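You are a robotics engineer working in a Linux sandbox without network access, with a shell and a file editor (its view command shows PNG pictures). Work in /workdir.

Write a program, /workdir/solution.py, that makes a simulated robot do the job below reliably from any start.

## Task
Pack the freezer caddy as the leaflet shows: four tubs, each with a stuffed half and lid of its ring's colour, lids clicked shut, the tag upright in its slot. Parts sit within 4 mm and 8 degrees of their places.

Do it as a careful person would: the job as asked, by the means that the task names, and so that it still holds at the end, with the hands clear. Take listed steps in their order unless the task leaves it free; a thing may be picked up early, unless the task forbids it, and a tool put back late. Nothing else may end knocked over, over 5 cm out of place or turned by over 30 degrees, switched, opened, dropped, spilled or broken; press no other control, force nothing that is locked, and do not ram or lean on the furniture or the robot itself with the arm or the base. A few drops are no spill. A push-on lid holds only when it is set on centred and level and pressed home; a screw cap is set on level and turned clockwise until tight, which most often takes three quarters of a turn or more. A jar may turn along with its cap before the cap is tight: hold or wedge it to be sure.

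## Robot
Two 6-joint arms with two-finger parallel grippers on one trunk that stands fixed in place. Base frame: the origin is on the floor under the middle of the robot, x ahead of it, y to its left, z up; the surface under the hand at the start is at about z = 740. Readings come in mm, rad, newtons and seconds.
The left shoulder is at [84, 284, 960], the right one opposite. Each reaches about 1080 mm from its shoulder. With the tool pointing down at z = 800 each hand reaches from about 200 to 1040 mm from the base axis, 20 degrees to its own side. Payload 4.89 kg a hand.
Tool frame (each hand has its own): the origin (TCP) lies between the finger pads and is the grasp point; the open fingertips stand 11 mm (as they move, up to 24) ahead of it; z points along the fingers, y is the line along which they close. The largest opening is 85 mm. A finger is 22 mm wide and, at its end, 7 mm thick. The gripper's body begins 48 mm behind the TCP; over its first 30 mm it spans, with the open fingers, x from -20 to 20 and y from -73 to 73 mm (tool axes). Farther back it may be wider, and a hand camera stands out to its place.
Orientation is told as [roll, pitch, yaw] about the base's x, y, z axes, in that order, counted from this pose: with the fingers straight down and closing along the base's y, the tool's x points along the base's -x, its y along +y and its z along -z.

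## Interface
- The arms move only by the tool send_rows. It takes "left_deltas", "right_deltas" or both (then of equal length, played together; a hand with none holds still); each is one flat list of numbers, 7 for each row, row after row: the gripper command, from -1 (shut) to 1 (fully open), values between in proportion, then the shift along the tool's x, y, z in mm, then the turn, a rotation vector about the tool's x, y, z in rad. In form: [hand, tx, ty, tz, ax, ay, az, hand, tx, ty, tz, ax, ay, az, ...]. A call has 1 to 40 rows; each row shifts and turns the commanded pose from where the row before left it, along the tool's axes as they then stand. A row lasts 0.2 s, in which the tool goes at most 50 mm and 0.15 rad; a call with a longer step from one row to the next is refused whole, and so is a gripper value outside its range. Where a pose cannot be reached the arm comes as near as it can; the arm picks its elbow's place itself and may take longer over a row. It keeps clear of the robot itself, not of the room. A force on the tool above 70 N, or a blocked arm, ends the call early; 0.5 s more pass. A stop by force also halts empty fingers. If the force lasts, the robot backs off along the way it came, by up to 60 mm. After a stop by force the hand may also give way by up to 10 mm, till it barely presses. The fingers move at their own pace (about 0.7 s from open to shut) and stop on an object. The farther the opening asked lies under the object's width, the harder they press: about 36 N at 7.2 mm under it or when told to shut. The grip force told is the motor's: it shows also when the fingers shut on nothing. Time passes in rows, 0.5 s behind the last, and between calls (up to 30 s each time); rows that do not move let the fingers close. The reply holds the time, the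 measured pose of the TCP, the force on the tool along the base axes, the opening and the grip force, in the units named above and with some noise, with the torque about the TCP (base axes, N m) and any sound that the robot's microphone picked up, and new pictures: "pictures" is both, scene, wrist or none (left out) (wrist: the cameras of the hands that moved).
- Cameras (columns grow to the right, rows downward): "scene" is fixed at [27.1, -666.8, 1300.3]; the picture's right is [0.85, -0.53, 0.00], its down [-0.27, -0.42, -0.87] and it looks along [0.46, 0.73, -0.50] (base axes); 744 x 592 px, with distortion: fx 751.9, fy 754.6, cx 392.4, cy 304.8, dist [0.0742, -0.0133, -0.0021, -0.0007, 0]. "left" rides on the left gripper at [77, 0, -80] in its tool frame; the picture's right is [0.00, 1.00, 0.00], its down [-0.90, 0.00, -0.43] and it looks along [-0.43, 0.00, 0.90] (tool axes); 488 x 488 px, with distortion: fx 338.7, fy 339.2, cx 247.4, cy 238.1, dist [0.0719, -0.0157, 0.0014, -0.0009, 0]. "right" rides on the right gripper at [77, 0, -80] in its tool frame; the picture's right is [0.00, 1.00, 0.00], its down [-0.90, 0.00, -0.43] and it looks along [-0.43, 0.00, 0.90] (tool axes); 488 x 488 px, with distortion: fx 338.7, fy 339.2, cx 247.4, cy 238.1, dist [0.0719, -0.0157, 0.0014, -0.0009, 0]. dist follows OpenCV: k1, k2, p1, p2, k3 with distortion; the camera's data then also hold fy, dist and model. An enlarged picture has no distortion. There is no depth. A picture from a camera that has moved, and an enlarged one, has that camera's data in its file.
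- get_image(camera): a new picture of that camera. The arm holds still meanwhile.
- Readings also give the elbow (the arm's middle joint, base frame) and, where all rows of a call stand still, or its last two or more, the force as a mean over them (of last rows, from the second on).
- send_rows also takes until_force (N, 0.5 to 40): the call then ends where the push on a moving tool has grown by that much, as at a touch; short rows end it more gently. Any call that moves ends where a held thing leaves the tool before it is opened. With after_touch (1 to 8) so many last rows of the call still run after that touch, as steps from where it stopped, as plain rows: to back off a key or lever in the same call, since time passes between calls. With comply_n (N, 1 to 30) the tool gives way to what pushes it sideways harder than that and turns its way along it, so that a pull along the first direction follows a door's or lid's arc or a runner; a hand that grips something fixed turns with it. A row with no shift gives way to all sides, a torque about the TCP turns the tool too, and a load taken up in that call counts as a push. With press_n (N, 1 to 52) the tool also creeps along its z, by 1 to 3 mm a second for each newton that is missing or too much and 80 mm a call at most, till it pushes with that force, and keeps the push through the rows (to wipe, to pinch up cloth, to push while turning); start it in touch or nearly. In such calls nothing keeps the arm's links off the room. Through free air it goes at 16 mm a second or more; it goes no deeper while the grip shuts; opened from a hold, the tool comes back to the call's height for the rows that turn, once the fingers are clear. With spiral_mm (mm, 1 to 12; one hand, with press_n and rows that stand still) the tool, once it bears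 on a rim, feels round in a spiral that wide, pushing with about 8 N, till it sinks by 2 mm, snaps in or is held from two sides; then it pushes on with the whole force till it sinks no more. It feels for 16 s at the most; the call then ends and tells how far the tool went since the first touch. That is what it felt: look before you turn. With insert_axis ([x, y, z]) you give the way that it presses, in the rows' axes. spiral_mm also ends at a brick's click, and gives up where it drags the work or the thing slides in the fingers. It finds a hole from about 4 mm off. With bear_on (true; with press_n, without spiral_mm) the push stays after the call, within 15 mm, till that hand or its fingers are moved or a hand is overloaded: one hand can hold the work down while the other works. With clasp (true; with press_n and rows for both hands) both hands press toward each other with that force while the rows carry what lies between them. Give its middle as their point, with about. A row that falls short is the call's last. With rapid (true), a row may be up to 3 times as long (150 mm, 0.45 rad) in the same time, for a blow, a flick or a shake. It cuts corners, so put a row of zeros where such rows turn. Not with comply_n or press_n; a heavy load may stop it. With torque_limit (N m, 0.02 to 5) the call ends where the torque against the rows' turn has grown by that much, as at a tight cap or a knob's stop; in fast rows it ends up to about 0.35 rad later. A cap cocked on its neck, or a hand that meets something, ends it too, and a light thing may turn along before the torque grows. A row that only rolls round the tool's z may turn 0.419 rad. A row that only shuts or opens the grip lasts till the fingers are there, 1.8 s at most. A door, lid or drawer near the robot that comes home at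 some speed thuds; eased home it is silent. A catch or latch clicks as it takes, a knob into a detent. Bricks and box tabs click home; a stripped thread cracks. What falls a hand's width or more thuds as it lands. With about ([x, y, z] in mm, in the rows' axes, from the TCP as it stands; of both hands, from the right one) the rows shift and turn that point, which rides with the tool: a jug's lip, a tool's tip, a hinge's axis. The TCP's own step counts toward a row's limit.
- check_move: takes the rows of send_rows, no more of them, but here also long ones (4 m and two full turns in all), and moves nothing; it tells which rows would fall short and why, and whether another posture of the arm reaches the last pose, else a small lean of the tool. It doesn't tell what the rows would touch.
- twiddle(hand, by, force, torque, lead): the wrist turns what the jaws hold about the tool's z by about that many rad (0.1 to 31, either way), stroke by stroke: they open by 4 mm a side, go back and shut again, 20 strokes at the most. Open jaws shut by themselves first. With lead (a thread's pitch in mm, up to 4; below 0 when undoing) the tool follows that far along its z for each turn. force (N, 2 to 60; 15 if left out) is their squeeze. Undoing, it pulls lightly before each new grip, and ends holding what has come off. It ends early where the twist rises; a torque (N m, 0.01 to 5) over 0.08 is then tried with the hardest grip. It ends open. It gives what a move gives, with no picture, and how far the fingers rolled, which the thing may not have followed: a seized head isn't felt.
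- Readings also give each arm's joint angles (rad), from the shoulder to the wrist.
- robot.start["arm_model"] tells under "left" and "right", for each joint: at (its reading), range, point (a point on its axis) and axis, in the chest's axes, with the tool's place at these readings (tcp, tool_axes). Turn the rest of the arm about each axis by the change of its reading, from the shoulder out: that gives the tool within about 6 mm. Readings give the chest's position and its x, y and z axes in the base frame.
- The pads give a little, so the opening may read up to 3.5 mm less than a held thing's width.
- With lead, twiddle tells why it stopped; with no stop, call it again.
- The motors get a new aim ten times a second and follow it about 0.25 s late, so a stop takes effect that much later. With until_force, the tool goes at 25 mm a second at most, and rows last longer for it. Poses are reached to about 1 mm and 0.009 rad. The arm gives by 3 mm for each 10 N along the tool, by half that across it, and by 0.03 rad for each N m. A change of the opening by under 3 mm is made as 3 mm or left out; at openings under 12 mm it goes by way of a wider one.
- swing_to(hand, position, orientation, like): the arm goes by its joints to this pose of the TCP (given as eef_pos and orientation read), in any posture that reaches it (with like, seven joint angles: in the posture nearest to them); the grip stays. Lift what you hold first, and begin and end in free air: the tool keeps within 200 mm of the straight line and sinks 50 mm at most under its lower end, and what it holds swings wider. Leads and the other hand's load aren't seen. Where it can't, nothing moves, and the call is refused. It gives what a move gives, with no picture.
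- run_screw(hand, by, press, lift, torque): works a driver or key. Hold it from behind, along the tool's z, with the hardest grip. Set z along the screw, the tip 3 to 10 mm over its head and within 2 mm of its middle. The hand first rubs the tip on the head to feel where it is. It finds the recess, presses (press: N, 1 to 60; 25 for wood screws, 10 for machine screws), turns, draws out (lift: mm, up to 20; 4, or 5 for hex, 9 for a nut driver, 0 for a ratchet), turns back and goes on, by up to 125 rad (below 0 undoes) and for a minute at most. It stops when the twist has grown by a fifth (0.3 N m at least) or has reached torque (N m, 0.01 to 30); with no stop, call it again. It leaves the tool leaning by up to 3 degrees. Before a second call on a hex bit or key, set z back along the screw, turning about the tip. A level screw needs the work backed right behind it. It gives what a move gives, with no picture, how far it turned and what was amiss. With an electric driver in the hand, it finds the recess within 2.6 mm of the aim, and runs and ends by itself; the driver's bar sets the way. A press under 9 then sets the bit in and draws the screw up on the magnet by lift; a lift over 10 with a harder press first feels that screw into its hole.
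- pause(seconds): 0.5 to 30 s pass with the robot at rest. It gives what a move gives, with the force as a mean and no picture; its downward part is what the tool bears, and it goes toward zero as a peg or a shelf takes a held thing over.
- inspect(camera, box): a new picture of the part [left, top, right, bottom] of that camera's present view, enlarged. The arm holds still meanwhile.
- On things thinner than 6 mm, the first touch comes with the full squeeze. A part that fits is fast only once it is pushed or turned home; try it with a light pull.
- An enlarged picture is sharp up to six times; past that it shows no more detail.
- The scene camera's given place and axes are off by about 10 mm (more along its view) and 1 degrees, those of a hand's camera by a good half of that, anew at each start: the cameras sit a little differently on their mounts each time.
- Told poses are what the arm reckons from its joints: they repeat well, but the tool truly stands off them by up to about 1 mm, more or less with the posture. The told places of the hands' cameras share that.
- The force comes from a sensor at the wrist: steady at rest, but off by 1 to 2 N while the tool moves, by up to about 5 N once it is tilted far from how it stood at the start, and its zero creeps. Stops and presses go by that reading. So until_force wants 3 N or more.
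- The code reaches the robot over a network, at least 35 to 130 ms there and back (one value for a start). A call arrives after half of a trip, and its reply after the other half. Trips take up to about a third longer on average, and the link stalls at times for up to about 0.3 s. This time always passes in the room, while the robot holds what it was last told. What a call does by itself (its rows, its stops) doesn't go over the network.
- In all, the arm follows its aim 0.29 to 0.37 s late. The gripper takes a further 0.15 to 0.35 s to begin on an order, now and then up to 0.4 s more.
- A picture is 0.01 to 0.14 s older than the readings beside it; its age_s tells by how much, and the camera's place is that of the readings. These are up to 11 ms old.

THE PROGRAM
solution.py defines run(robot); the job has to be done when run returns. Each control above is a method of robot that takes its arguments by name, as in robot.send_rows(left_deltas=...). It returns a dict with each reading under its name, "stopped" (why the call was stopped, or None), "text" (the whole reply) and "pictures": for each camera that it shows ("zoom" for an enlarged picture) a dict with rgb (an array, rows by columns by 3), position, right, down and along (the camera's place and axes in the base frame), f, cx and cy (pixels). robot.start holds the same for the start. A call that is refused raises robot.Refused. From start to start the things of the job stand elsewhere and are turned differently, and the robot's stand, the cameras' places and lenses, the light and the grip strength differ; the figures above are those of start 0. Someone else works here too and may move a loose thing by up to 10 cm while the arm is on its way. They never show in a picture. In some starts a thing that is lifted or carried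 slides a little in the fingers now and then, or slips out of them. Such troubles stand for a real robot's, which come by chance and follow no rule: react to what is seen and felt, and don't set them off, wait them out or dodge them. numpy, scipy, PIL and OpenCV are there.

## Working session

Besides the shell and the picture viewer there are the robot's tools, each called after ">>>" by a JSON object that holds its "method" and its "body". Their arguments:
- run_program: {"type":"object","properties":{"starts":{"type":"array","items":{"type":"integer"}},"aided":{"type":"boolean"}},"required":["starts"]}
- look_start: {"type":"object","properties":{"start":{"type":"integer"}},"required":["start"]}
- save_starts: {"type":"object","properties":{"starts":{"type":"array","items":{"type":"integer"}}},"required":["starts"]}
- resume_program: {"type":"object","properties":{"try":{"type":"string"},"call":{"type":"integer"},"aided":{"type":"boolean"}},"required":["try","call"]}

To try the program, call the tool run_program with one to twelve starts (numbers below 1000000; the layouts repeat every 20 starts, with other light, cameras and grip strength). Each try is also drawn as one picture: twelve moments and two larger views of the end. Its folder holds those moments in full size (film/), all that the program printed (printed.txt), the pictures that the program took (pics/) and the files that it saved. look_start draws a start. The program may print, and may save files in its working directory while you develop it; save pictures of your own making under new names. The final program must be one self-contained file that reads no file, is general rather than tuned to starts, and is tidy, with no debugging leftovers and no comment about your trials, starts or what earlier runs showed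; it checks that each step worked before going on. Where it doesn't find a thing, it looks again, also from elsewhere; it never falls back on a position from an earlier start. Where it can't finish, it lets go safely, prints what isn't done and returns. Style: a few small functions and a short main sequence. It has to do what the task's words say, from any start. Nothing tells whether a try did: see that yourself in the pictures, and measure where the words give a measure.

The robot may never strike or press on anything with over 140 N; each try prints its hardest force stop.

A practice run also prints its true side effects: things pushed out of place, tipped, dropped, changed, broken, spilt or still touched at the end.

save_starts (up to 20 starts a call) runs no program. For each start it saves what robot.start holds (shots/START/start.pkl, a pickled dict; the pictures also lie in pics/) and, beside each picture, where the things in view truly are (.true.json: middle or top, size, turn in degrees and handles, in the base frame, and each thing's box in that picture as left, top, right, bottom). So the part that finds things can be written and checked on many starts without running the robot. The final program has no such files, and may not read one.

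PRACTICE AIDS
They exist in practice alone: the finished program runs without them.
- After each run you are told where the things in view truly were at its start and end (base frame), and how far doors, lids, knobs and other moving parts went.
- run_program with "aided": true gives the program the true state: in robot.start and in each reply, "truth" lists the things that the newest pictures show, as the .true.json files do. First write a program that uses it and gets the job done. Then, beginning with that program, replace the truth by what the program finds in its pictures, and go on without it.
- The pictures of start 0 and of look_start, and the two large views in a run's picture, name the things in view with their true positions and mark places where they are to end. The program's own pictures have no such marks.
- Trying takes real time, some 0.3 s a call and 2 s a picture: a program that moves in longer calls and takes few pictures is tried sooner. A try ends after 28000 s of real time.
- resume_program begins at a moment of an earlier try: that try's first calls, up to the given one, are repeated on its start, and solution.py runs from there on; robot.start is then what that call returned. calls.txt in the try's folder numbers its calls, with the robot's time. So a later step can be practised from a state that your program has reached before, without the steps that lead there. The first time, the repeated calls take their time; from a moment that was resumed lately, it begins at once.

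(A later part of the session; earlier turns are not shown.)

```bash
cd /workdir && ls runs/011_start0 | head -20; cut -c1-190 runs/011_start0/log.txt | sed -n 1,150p
```

```text
calls.txt
data.pkl
film
film.png
log.txt
pics
printed.txt
solution.py
r 1.5 rise<survey [538.2, -156.8, 1120.0] [0.002, -0.002, -0.002] e [0.2, 0.5, 0.0] F [0.8, 1.1, -0.5] op 85.2 0.0 
l 3.5 rise<survey [637.1, 385.7, 1120.1] [0.0, 0.0, -0.001] e [-0.5, 0.1, 0.1] F [0.2, 0.2, -0.5] op 85.2 0.1 
l 5.4 park<survey [450.3, 449.7, 1179.3] [0.0, -0.002, -0.001] e [0.3, -0.3, -0.7] F [1.0, -0.2, 0.3] op 85.2 0.0 
r 7.3 find_caddy<survey [449.1, -0.5, 1070.3] [0.0, -0.002, -0.002] e [-0.9, -0.5, 0.3] F [1.2, 0.8, 0.1] op 85.2 0.0 
    FIT 0 find_caddy<survey caddy [474.3, 123.7, 759.7] 1.6 d [1.8, 2.3, -6.3] -0.9 q 0.84
    FIT 0 find_caddy<survey caddy [474.3, 123.8, 759.7] 1.6 d [-2.2, -1.6, 4.7] -0.9 q 0.84
    FIT 0 find_caddy<survey caddy [493.8, 190.9, 759.5] 55.1 d [1.3, 7.5, -17.5] 0.1 q 0.3
r 10.9 find_caddy<survey [433.9, 123.3, 1069.3] [0.0, 0.0, -0.002] e [-0.4, -0.5, -0.7] F [0.5, 0.9, -0.2] op 85.2 0.1 
    FIT 1 find_caddy<survey caddy [473.9, 123.9, 759.6] 1.6 d [2.7, 0.5, -6.4] -0.9 q 0.8
    FIT 1 find_caddy<survey caddy [473.9, 123.9, 759.6] 1.6 d [-1.3, 0.5, 4.6] -0.9 q 0.81
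    FIT 1 find_caddy<survey caddy [473.9, 123.9, 760.6] 1.9 d [4.7, 0.5, -16.4] -0.6 q 0.85
r 15.9 park<change_arms [496.5, -275.3, 1180.5] [0.004, 0.001, 0.009] e [2.6, 0.8, 0.5] F [0.8, 1.1, 0.5] op 85.2 0.1 
l 19.1 calibrate<survey [453.9, 34.6, 1000.5] [0.0, 0.0, -0.001] e [-0.0, 0.7, 0.5] F [0.1, 0.0, 0.1] op 85.2 0.1 
l 20.9 calibrate<survey [453.6, 212.8, 1000.3] [-0.002, 0.0, -0.001] e [-0.3, -1.1, 0.3] F [0.3, -0.1, -0.2] op 85.2 0.1 
l 24.3 calibrate<survey [473.6, 149.3, 949.5] [-0.002, 0.001, -1.497] e [-0.3, 0.4, -0.5] F [0.2, 0.6, -0.3] op 85.2 0.1 
l 27.6 calibrate<survey [454.4, 123.5, 900.0] [0.002, 0.002, -0.004] e [0.5, -0.4, 0.0] F [0.0, -0.1, -0.3] op 85.2 0.1 
l 31.1 calibrate<survey [474.2, 99.5, 950.9] [-0.003, 0.0, 1.499] e [0.3, 0.6, 0.9] F [0.3, 0.0, -0.5] op 85.2 0.1 
    MOUNT [-4.3, 1.5, 0.9] [0.75, 0.02, -0.21] [474.8, 124.5] 92.58 0.22
l 35.6 park<change_arms [492.5, 525.5, 1179.1] [-0.002, 0.0, 0.002] e [-2.3, 1.0, -0.9] F [0.3, -0.5, -0.6] op 85.2 0.1 
r 38.4 calibrate<survey [454.4, 33.3, 998.4] [-0.005, 0.002, -0.002] e [0.5, -0.6, -1.6] F [1.0, 0.4, 0.3] op 85.2 0.0 
r 40.5 calibrate<survey [455.2, 213.7, 1000.1] [-0.002, -0.002, -0.002] e [1.3, -0.2, 0.1] F [0.2, 0.2, 0.4] op 85.2 0.0 
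r 43.9 calibrate<survey [474.4, 149.2, 949.6] [-0.002, 0.004, -1.501] e [0.5, 0.3, -0.4] F [0.5, 0.4, 0.3] op 85.2 0.1 
r 47.3 calibrate<survey [453.5, 123.6, 900.8] [-0.002, 0.002, 0.0] e [-0.4, -0.3, 0.8] F [0.3, 0.9, -0.1] op 85.2 0.1 
r 50.6 calibrate<survey [473.8, 99.0, 950.1] [0.0, -0.001, 1.498] e [-0.1, 0.1, 0.1] F [0.4, 0.5, -0.2] op 85.2 0.1 
    MOUNT [-0.3, 1.1, -4.9] [-0.37, 0.29, -0.12] [475.1, 125.4] 92.61 0.21
r 55.1 find<take [395.1, -205.1, 1120.2] [0.0, -0.002, 0.0] e [-0.0, -0.5, 0.2] F [0.8, 0.4, -0.6] op 85.2 0.1 
    FIT 12 find<take tag [384.6, -180.0, 800.0] 2.4 d [0.7, 0.1, 0.0] 0.4 q 0.86
r 57.9 pick<take [384.8, -180.1, 866.0] [0.004, -0.002, 0.047] e [0.2, -0.1, 0.0] F [0.6, 0.8, 0.6] op 25.2 0.2 
    FIT 13 pick<take tag [384.7, -179.9, 800.0] 2.6 d [0.1, 0.1, 0.0] 0.2 q 0.91
r 59.1 pick<take [385.1, -180.1, 835.4] [-0.003, 0.002, 0.047] e [0.4, -0.2, -0.6] F [0.2, 0.3, 0.1] op 25.2 0.1 
r 61.4 lower<pick [384.9, -180.2, 801.7] [-0.003, 0.002, 0.047] e [-0.2, -0.1, 0.7] F [0.2, 0.6, 0.2] op 25.2 0.0 
    FIT 14 pick<take tag [379.7, -179.9, 800.0] 2.7 d [-5.0, 0.0, 0.0] 0.1 q 0.47
r 63.6 grip<pick [384.9, -180.1, 801.7] [-0.003, 0.002, 0.047] e [0.0, 0.1, 0.0] F [0.4, 0.9, 0.0] op 2.9 30.8 
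r 65.2 rise<pick [384.9, -180.1, 865.6] [-0.003, 0.002, 0.047] e [0.0, 0.0, -0.4] F [0.1, 0.7, -0.7] op 2.9 31.2 
r 66.5 rise<aim [384.6, -180.1, 905.4] [-0.003, 0.002, 0.047] e [-0.3, 0.0, 0.4] F [0.4, 0.5, -0.5] op 2.9 30.6 
r 70.0 aim<place [598.9, 185.1, 904.0] [-0.003, 0.0, 1.615] e [1.4, -0.9, -1.0] F [0.3, 0.9, -0.4] op 2.9 30.4 
    FIT 15 aim<place caddy [475.2, 125.0, 766.0] 92.6 d [0.1, -0.3, 0.0] 0.0 q 1.0
r 71.4 line_up<place [599.9, 130.5, 881.0] [-0.003, 0.002, 1.615] e [-0.2, -0.2, 1.0] F [0.9, 0.1, 0.1] op 2.9 30.1 
r 72.8 line_up<place [600.1, 130.9, 830.5] [0.004, -0.004, 1.615] e [-0.0, 0.2, -0.5] F [0.8, 0.8, -0.1] op 2.9 30.7 
r 74.8 lower<set_in [600.8, 131.2, 806.0] [0.004, -0.004, 1.615] e [0.7, 0.3, 9.5] F [0.9, 0.8, 1.2] op 2.9 30.3 ['stopped in row 7 (right hand): the force on the tool changed by as muc']
r 75.9 press<set_in [600.6, 131.4, 805.8] [0.0, 0.0, 1.614] e [-0.2, 0.2, 3.3] F [1.2, -0.7, 5.8] op 2.9 30.4 
r 77.0 press<set_in [601.0, 131.5, 805.7] [0.004, 0.0, 1.615] e [0.4, 0.1, 3.4] F [-1.0, -0.9, 13.7] op 2.9 30.4 
r 78.2 press<set_in [600.8, 131.2, 805.9] [0.002, -0.004, 1.614] e [-0.2, -0.3, -5.3] F [1.1, 1.6, 4.3] op 2.9 30.3 
r 80.1 grip<let_go [600.9, 131.1, 806.0] [0.003, -0.004, 1.614] e [0.1, -0.1, 0.1] F [0.8, 0.7, 0.2] op 20.0 0.0 
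r 81.9 let_go<place [600.6, 130.9, 829.2] [0.003, -0.004, 1.614] e [-0.3, -0.2, -1.8] F [1.1, 0.5, -0.3] op 20.0 0.1 
r 83.2 rise<let_go [600.2, 130.9, 869.5] [0.003, -0.004, 1.614] e [-0.4, 0.0, 0.3] F [0.8, 0.6, -1.1] op 20.0 0.0 
r 84.3 rise<examine [600.4, 130.8, 889.4] [0.003, -0.004, 1.614] e [0.2, -0.1, -0.6] F [0.5, 0.6, -0.7] op 20.0 0.1 
r 85.5 examine<fill [598.6, 141.2, 895.4] [0.003, -0.004, 1.614] e [-1.0, 0.5, 0.4] F [0.7, 0.7, 0.0] op 20.0 0.0 
    FIT 16 examine<fill tag [600.3, 130.9, 804.0] 92.6 d [0.2, 0.2, 0.0] 0.0 q 0.96
r 86.6 rise<find [598.9, 140.9, 904.4] [0.003, -0.004, 1.614] e [0.3, -0.3, -0.6] F [1.3, 1.0, -0.4] op 20.0 0.0 
r 90.2 find<take [397.4, -204.2, 1122.8] [-0.005, -0.004, 0.003] e [2.2, 0.8, 2.8] F [1.0, 0.4, -0.5] op 20.0 0.1 
r 91.8 park<change_arms [496.0, -274.5, 1179.5] [0.0, 0.002, 0.005] e [0.8, 0.5, -0.5] F [0.2, 0.7, 0.1] op 20.0 0.1 
l 93.3 find<take [394.2, 454.2, 1120.2] [-0.002, -0.002, 0.003] e [-0.6, -0.3, 0.2] F [0.8, 0.4, -0.5] op 85.2 0.1 
    FIT 18 find<take tub [448.1, 381.8, 795.2] -0.0 d [0.9, -0.1, 0.0] -0.0 q 1.0
    FIT 18 find<take tub [458.1, 505.5, 795.2] -0.0 d [0.5, 0.6, 0.0] -0.0 q 1.0
    FIT 18 find<take tub [585.1, 369.7, 795.2] -0.0 d [-0.1, -0.3, 0.0] -0.0 q 1.0
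    FIT 18 find<take tub [592.1, 521.6, 795.2] 0.0 d [0.9, 0.1, 0.0] 0.0 q 1.0
    FIT 18 take<fill tub [448.1, 381.8, 795.2] -0.0 d [0.9, -0.1, 0.0] -0.0 q 1.0
    FIT 18 take<fill tub [458.1, 505.5, 795.2] -0.0 d [0.5, 0.6, 0.0] -0.0 q 1.0
    FIT 18 take<fill tub [585.1, 369.7, 795.2] -0.0 d [-0.1, -0.3, 0.0] -0.0 q 1.0
    FIT 18 take<fill tub [592.1, 521.6, 795.2] 0.0 d [0.9, 0.1, 0.0] 0.0 q 1.0
    FIT 18 take<fill half [355.8, 530.0, 773.0] 8.4 d [0.2, -0.4, 0.0] 8.4 q 1.0
    FIT 18 take<fill half [343.3, 373.1, 773.0] -14.3 d [-0.3, -1.4, 0.0] 0.7 q 0.76
l 96.1 pick<take [447.7, 338.1, 865.0] [0.098, 0.006, -0.007] e [-0.4, 0.3, 0.0] F [0.6, 0.2, -0.2] op 24.4 0.1 
    FIT 19 pick<take tub [447.8, 381.8, 795.2] 0.0 d [-0.3, -0.0, 0.0] 0.0 q 0.9
l 97.3 pick<take [447.7, 337.5, 835.1] [0.092, -0.003, 0.002] e [-0.1, -0.3, 0.1] F [0.3, -0.1, 0.8] op 24.4 0.2 
l 99.8 lower<pick [448.2, 337.8, 799.4] [0.092, -0.003, 0.002] e [0.5, 0.3, -0.6] F [0.8, 0.0, -0.1] op 24.4 0.1 
    FIT 20 pick<take tub [448.2, 381.6, 795.2] -0.0 d [0.4, -0.2, 0.0] -0.0 q 0.44
l 101.6 grip<pick [448.2, 337.8, 799.6] [0.094, -0.002, 0.002] e [0.0, 0.0, 0.2] F [0.6, 0.1, 0.7] op 4.4 32.8 
l 103.1 rise<pick [448.1, 337.5, 865.0] [0.092, -0.004, 0.002] e [-0.1, -0.3, 0.0] F [0.6, -0.5, -1.0] op 4.4 32.1 
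l 104.5 rise<aim [447.9, 337.7, 904.7] [0.092, -0.004, 0.002] e [-0.2, 0.2, -0.3] F [0.9, -0.5, -1.2] op 4.4 32.2 
l 107.0 aim<place [478.5, 23.6, 904.8] [0.092, -0.004, 0.002] e [0.2, 0.4, -0.2] F [1.0, 0.4, -0.3] op 4.4 32.6 
    FIT 21 aim<place caddy [474.7, 124.6, 766.0] 92.6 d [-0.1, 0.0, 0.0] 0.0 q 0.58
l 108.4 line_up<place [423.4, 22.8, 880.8] [0.096, 0.005, 0.002] e [0.1, -0.3, 0.8] F [1.2, 0.3, -0.4] op 4.4 32.3 
l 109.7 line_up<place [423.4, 23.6, 830.7] [0.096, 0.005, 0.002] e [0.1, 0.5, -0.3] F [0.5, -0.3, -0.2] op 4.4 32.3 
l 112.0 lower<set_in [423.6, 23.4, 801.0] [0.098, 0.003, 0.002] e [0.2, -0.2, 8.3] F [-0.1, -0.5, 0.9] op 4.4 32.0 ['stopped in row 9 (left hand): the force on the tool changed by as much']
l 113.5 grip<let_go [423.6, 23.4, 801.0] [0.098, 0.003, 0.002] e [0.0, 0.0, 0.0] F [0.3, -0.6, 0.0] op 16.0 0.0 
l 115.2 let_go<place [423.3, 23.5, 825.8] [0.096, 0.003, 0.002] e [-0.3, 0.1, -0.2] F [0.8, -0.3, -0.6] op 16.0 0.1 
l 116.6 rise<let_go [423.6, 23.5, 865.8] [0.096, 0.003, 0.002] e [0.3, 0.0, 0.0] F [0.6, 0.1, -1.4] op 16.0 0.1 
l 117.7 rise<examine [423.7, 23.8, 890.2] [0.096, 0.003, 0.002] e [0.1, 0.3, 0.2] F [0.3, -0.1, -0.3] op 16.0 0.1 
l 118.8 examine<fill [433.1, 22.9, 894.4] [0.096, 0.005, 0.002] e [-0.2, -0.2, -0.6] F [0.4, -0.5, -0.4] op 16.0 0.2 
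    FIT 22 examine<fill tub [422.4, 67.0, 796.2] 92.6 d [-0.9, -0.2, 0.0] 0.0 q 0.93
l 120.0 rise<find [433.2, 23.0, 905.4] [0.096, 0.003, 0.002] e [0.1, 0.1, 0.4] F [0.9, -0.6, -0.5] op 16.0 0.0 
l 123.2 find<take [395.1, 454.4, 1120.5] [0.0, -0.004, -0.004] e [0.4, -0.2, 0.5] F [0.8, -0.1, -0.8] op 16.0 0.1 
    FIT 23 find<take tub [457.9, 505.1, 795.2] -0.0 d [0.1, 0.1, 0.0] -0.0 q 1.0
    FIT 23 find<take tub [585.0, 369.3, 795.2] 0.0 d [1.2, 0.8, 0.0] 0.0 q 0.73
    FIT 23 find<take tub [591.8, 521.2, 795.2] -0.0 d [0.5, -0.3, 0.0] -0.0 q 0.76
    FIT 23 take<fill tub [457.9, 505.1, 795.2] -0.0 d [0.1, 0.1, 0.0] -0.0 q 1.0
    FIT 23 take<fill tub [585.0, 369.3, 795.2] 0.0 d [1.2, 0.8, 0.0] 0.0 q 0.73
    FIT 23 take<fill tub [591.8, 521.2, 795.2] -0.0 d [0.5, -0.3, 0.0] -0.0 q 0.76
    FIT 23 take<fill half [355.7, 529.7, 773.0] 6.7 d [-0.1, 0.7, 0.0] 6.7 q 1.0
    FIT 23 take<fill half [343.3, 372.6, 773.0] -13.6 d [1.0, -1.9, 0.0] 1.4 q 0.75
l 125.9 pick<take [457.5, 549.1, 864.4] [-0.094, 0.005, -0.001] e [-0.4, 0.0, -0.6] F [-0.3, 0.4, -0.2] op 24.1 0.2 
    FIT 24 pick<take tub [458.1, 505.2, 795.2] 0.0 d [0.1, 0.1, 0.0] 0.0 q 0.87
l 127.1 pick<take [457.2, 548.8, 835.4] [-0.098, -0.003, -0.002] e [-0.9, -0.4, 0.4] F [0.3, 0.4, -0.1] op 24.1 0.0 
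l 128.2 pick<take [458.9, 549.3, 834.4] [-0.092, 0.003, 0.009] e [0.8, 0.1, -0.6] F [0.5, 0.0, 0.1] op 24.1 0.2 
l 129.3 pick<take [457.8, 549.9, 835.6] [-0.097, -0.003, -0.002] e [-0.3, 0.7, 0.6] F [0.4, -0.2, -0.4] op 24.1 0.0 
l 130.5 pick<take [458.4, 548.2, 834.5] [-0.093, 0.003, 0.0] e [0.3, -1.0, -0.5] F [0.5, -0.2, -0.1] op 24.1 0.0 
l 132.8 lower<pick [458.7, 548.6, 800.7] [-0.093, 0.003, 0.0] e [0.3, 0.4, 0.7] F [0.1, 0.1, -0.4] op 24.1 0.1 
    FIT 25 pick<take tub [458.6, 505.2, 795.2] 0.0 d [0.5, 0.0, 0.0] -0.0 q 0.58
l 134.6 grip<pick [458.7, 548.7, 800.9] [-0.094, 0.003, 0.0] e [0.0, 0.1, 0.2] F [0.5, 0.5, 0.1] op 4.4 32.4 
l 136.1 rise<pick [458.0, 548.6, 864.6] [-0.093, 0.004, 0.0] e [-0.7, -0.1, -0.4] F [0.3, -0.6, -1.2] op 4.4 32.3 
l 137.4 rise<aim [457.9, 548.5, 904.4] [-0.093, 0.005, 0.0] e [-0.1, -0.1, -0.6] F [-0.1, 0.3, -1.3] op 4.4 32.9 
l 140.0 aim<place [472.2, 220.8, 905.5] [-0.099, -0.004, 0.0] e [-1.1, -0.2, 0.5] F [0.1, 0.0, -0.3] op 4.4 32.4 
    FIT 26 aim<place caddy [474.9, 124.5, 766.0] 92.6 d [0.2, -0.1, 0.0] 0.0 q 0.59
l 141.4 line_up<place [418.8, 221.4, 880.8] [-0.087, 0.0, 0.0] e [0.3, 0.4, 0.8] F [0.9, -0.2, 0.1] op 4.4 32.8 
l 142.7 line_up<place [418.2, 221.1, 830.7] [-0.1, -0.004, 0.0] e [-0.3, 0.1, -0.3] F [0.4, -0.1, -0.1] op 4.4 31.8 
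l 145.0 lower<set_in [419.0, 221.3, 801.8] [-0.1, -0.002, 0.0] e [0.8, 0.2, 9.1] F [0.8, 0.3, 0.5] op 4.4 32.5 ['stopped in row 8 (left hand): the force on the tool changed by as much']
l 146.5 grip<let_go [418.7, 220.9, 801.8] [-0.1, -0.004, 0.0] e [-0.3, -0.4, 0.0] F [0.2, 0.5, -0.6] op 16.0 0.1 
l 148.2 let_go<place [418.3, 221.1, 826.6] [-0.1, -0.004, 0.0] e [-0.4, 0.2, -0.2] F [0.3, 0.2, -0.6] op 16.0 0.1 
l 149.6 rise<let_go [418.2, 221.1, 866.5] [-0.1, -0.004, 0.0] e [-0.1, 0.0, -0.1] F [0.3, -0.2, -1.2] op 16.0 0.1 
l 150.7 rise<examine [418.1, 221.1, 890.5] [-0.1, -0.004, 0.0] e [-0.1, 0.0, 0.5] F [0.6, -0.1, -1.2] op 16.0 0.0 
l 151.8 examine<fill [429.4, 220.7, 894.2] [-0.094, 0.005, 0.0] e [0.9, -0.3, -0.8] F [0.4, 0.3, 0.1] op 16.0 0.0 
    FIT 27 examine<fill tub [419.0, 176.0, 796.2] 92.6 d [0.5, -1.0, 0.0] -0.0 q 1.0
l 153.0 rise<find [429.1, 220.8, 905.2] [-0.094, 0.004, 0.0] e [-0.3, 0.1, 0.2] F [1.1, 0.5, -1.0] op 16.0 0.0 
l 155.5 find<take [395.0, 454.4, 1119.6] [-0.005, 0.002, 0.0] e [0.1, -0.1, -0.4] F [-0.1, -0.7, -1.1] op 16.0 0.1 
    FIT 28 find<take tub [584.9, 369.1, 795.2] 0.0 d [-0.7, -1.1, 0.0] 0.0 q 0.69
    FIT 28 find<take tub [591.9, 521.1, 795.2] 0.0 d [0.3, -0.6, 0.0] 0.0 q 0.72
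    FIT 28 take<fill tub [584.9, 369.1, 795.2] 0.0 d [-0.7, -1.1, 0.0] 0.0 q 0.69
    FIT 28 take<fill tub [591.9, 521.1, 795.2] 0.0 d [0.3, -0.6, 0.0] 0.0 q 0.72
    FIT 28 take<fill half [355.7, 529.6, 773.0] 8.3 d [1.1, 0.3, 0.0] 8.3 q 1.0
    FIT 28 take<fill half [343.0, 372.7, 773.0] -13.5 d [0.4, -2.1, 0.0] 1.5 q 0.76
l 158.5 pick<take [585.6, 326.3, 865.2] [0.101, -0.001, -0.002] e [0.7, 1.2, 0.2] F [-0.3, 0.0, -0.6] op 24.1 0.0 
    FIT 29 pick<take tub [585.0, 369.6, 795.2] 0.0 d [0.1, 0.4, 0.0] 0.0 q 0.9
l 159.7 pick<take [585.2, 325.3, 834.8] [0.092, 0.0, -0.002] e [0.2, -0.3, -0.2] F [0.8, 0.1, 0.2] op 24.1 0.0 
l 162.0 lower<pick [584.9, 325.5, 799.7] [0.092, 0.0, -0.002] e [-0.3, 0.2, -0.3] F [0.2, -0.4, 0.3] op 24.1 0.1 
    FIT 30 pick<take tub [585.0, 369.6, 795.2] 0.0 d [-0.0, 0.1, 0.0] 0.0 q 0.49
l 163.8 grip<pick [584.7, 325.5, 799.9] [0.094, 0.002, 0.0] e [-0.2, 0.0, 0.2] F [-0.7, -0.2, 0.9] op 4.8 32.9 
l 165.3 rise<pick [584.7, 325.4, 864.7] [0.092, 0.002, -0.002] e [0.0, -0.1, -0.3] F [0.3, -0.5, -1.2] op 4.8 33.5 
l 166.7 rise<aim [584.6, 325.1, 905.5] [0.092, 0.0, -0.002] e [-0.1, -0.3, 0.5] F [0.8, 0.0, -0.7] op 4.8 33.0 
l 169.0 aim<place [587.0, 27.9, 903.5] [0.092, 0.002, -0.002] e [0.6, -0.1, -1.5] F [0.8, 0.1, -0.5] op 4.4 32.4 
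    FIT 31 aim<place caddy [474.7, 124.5, 766.0] 92.6 d [-0.3, -0.0, 0.0] -0.0 q 0.93
l 170.4 line_up<place [532.2, 27.4, 880.3] [0.1, -0.003, 0.007] e [1.1, -0.6, 0.3] F [1.3, -0.2, -0.2] op 4.4 32.8 
l 171.7 line_up<place [530.7, 28.6, 831.4] [0.093, 0.002, -0.004] e [-0.4, 0.6, 0.4] F [0.2, -0.4, 0.5] op 4.4 32.6 
l 172.8 line_up<place [531.1, 27.0, 830.6] [0.098, 0.0, 0.003] e [0.0, -1.0, -0.4] F [0.3, 0.1, -0.1] op 4.4 32.6 
l 174.0 line_up<place [530.9, 28.4, 831.3] [0.098, 0.0, 0.003] e [-0.2, 0.4, 0.3] F [0.5, -0.1, -1.0] op 4.4 32.4 
l 176.3 lower<set_in [531.3, 27.9, 800.8] [0.098, 0.0, 0.003] e [0.4, -0.5, 7.5] F [0.6, -0.2, 0.4] op 4.4 32.5 ['stopped in row 9 (left hand): the force on the tool changed by as much']
l 177.9 grip<let_go [531.3, 27.9, 800.8] [0.098, 0.0, 0.003] e [0.0, 0.0, 0.0] F [0.4, 0.0, -0.2] op 16.0 0.1 
l 179.7 let_go<place [530.8, 27.9, 826.2] [0.098, 0.0, 0.003] e [-0.5, 0.0, 0.4] F [0.5, -0.6, -0.3] op 16.0 0.0 
l 181.0 rise<let_go [531.0, 27.8, 865.7] [0.098, 0.0, 0.003] e [0.2, -0.1, -0.5] F [0.5, -0.3, -0.7] op 16.0 0.1 
l 182.1 rise<examine [530.9, 28.1, 889.9] [0.096, 0.0, 0.003] e [-0.1, 0.3, -0.1] F [0.3, 0.6, -0.4] op 16.0 0.1 
l 183.4 examine<fill [541.4, 28.4, 895.4] [0.096, 0.0, 0.003] e [0.3, 0.4, 0.4] F [0.2, 0.8, -1.0] op 16.0 0.1 
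    FIT 32 examine<fill tub [531.8, 71.4, 796.2] 92.6 d [0.7, -0.6, 0.0] 0.0 q 0.93
l 184.6 rise<find [541.5, 28.3, 904.4] [0.098, 0.0, 0.003] e [0.1, -0.1, -0.6] F [0.4, -0.7, -0.9] op 16.0 0.0 
l 187.9 find<take [395.6, 454.8, 1119.1] [-0.002, 0.002, -0.002] e [0.9, 0.3, -0.9] F [1.2, 0.0, -0.4] op 16.0 0.0 
    FIT 33 find<take tub [591.8, 521.3, 795.2] 0.0 d [0.6, -0.4, 0.0] 0.0 q 0.73
    FIT 33 take<fill tub [591.8, 521.3, 795.2] 0.0 d [0.6, -0.4, 0.0] 0.0 q 0.73
    FIT 33 take<fill half [355.8, 529.8, 773.0] 7.1 d [0.1, 0.6, 0.0] 7.1 q 1.0
    FIT 33 take<fill half [343.2, 373.0, 773.0] -13.7 d [-0.5, -1.8, 0.0] 1.3 q 0.77
l 190.8 pick<take [592.5, 565.2, 865.1] [-0.096, -0.003, -0.004] e [0.7, -0.1, 0.1] F [-0.3, -0.1, -0.3] op 24.1 0.1 
```

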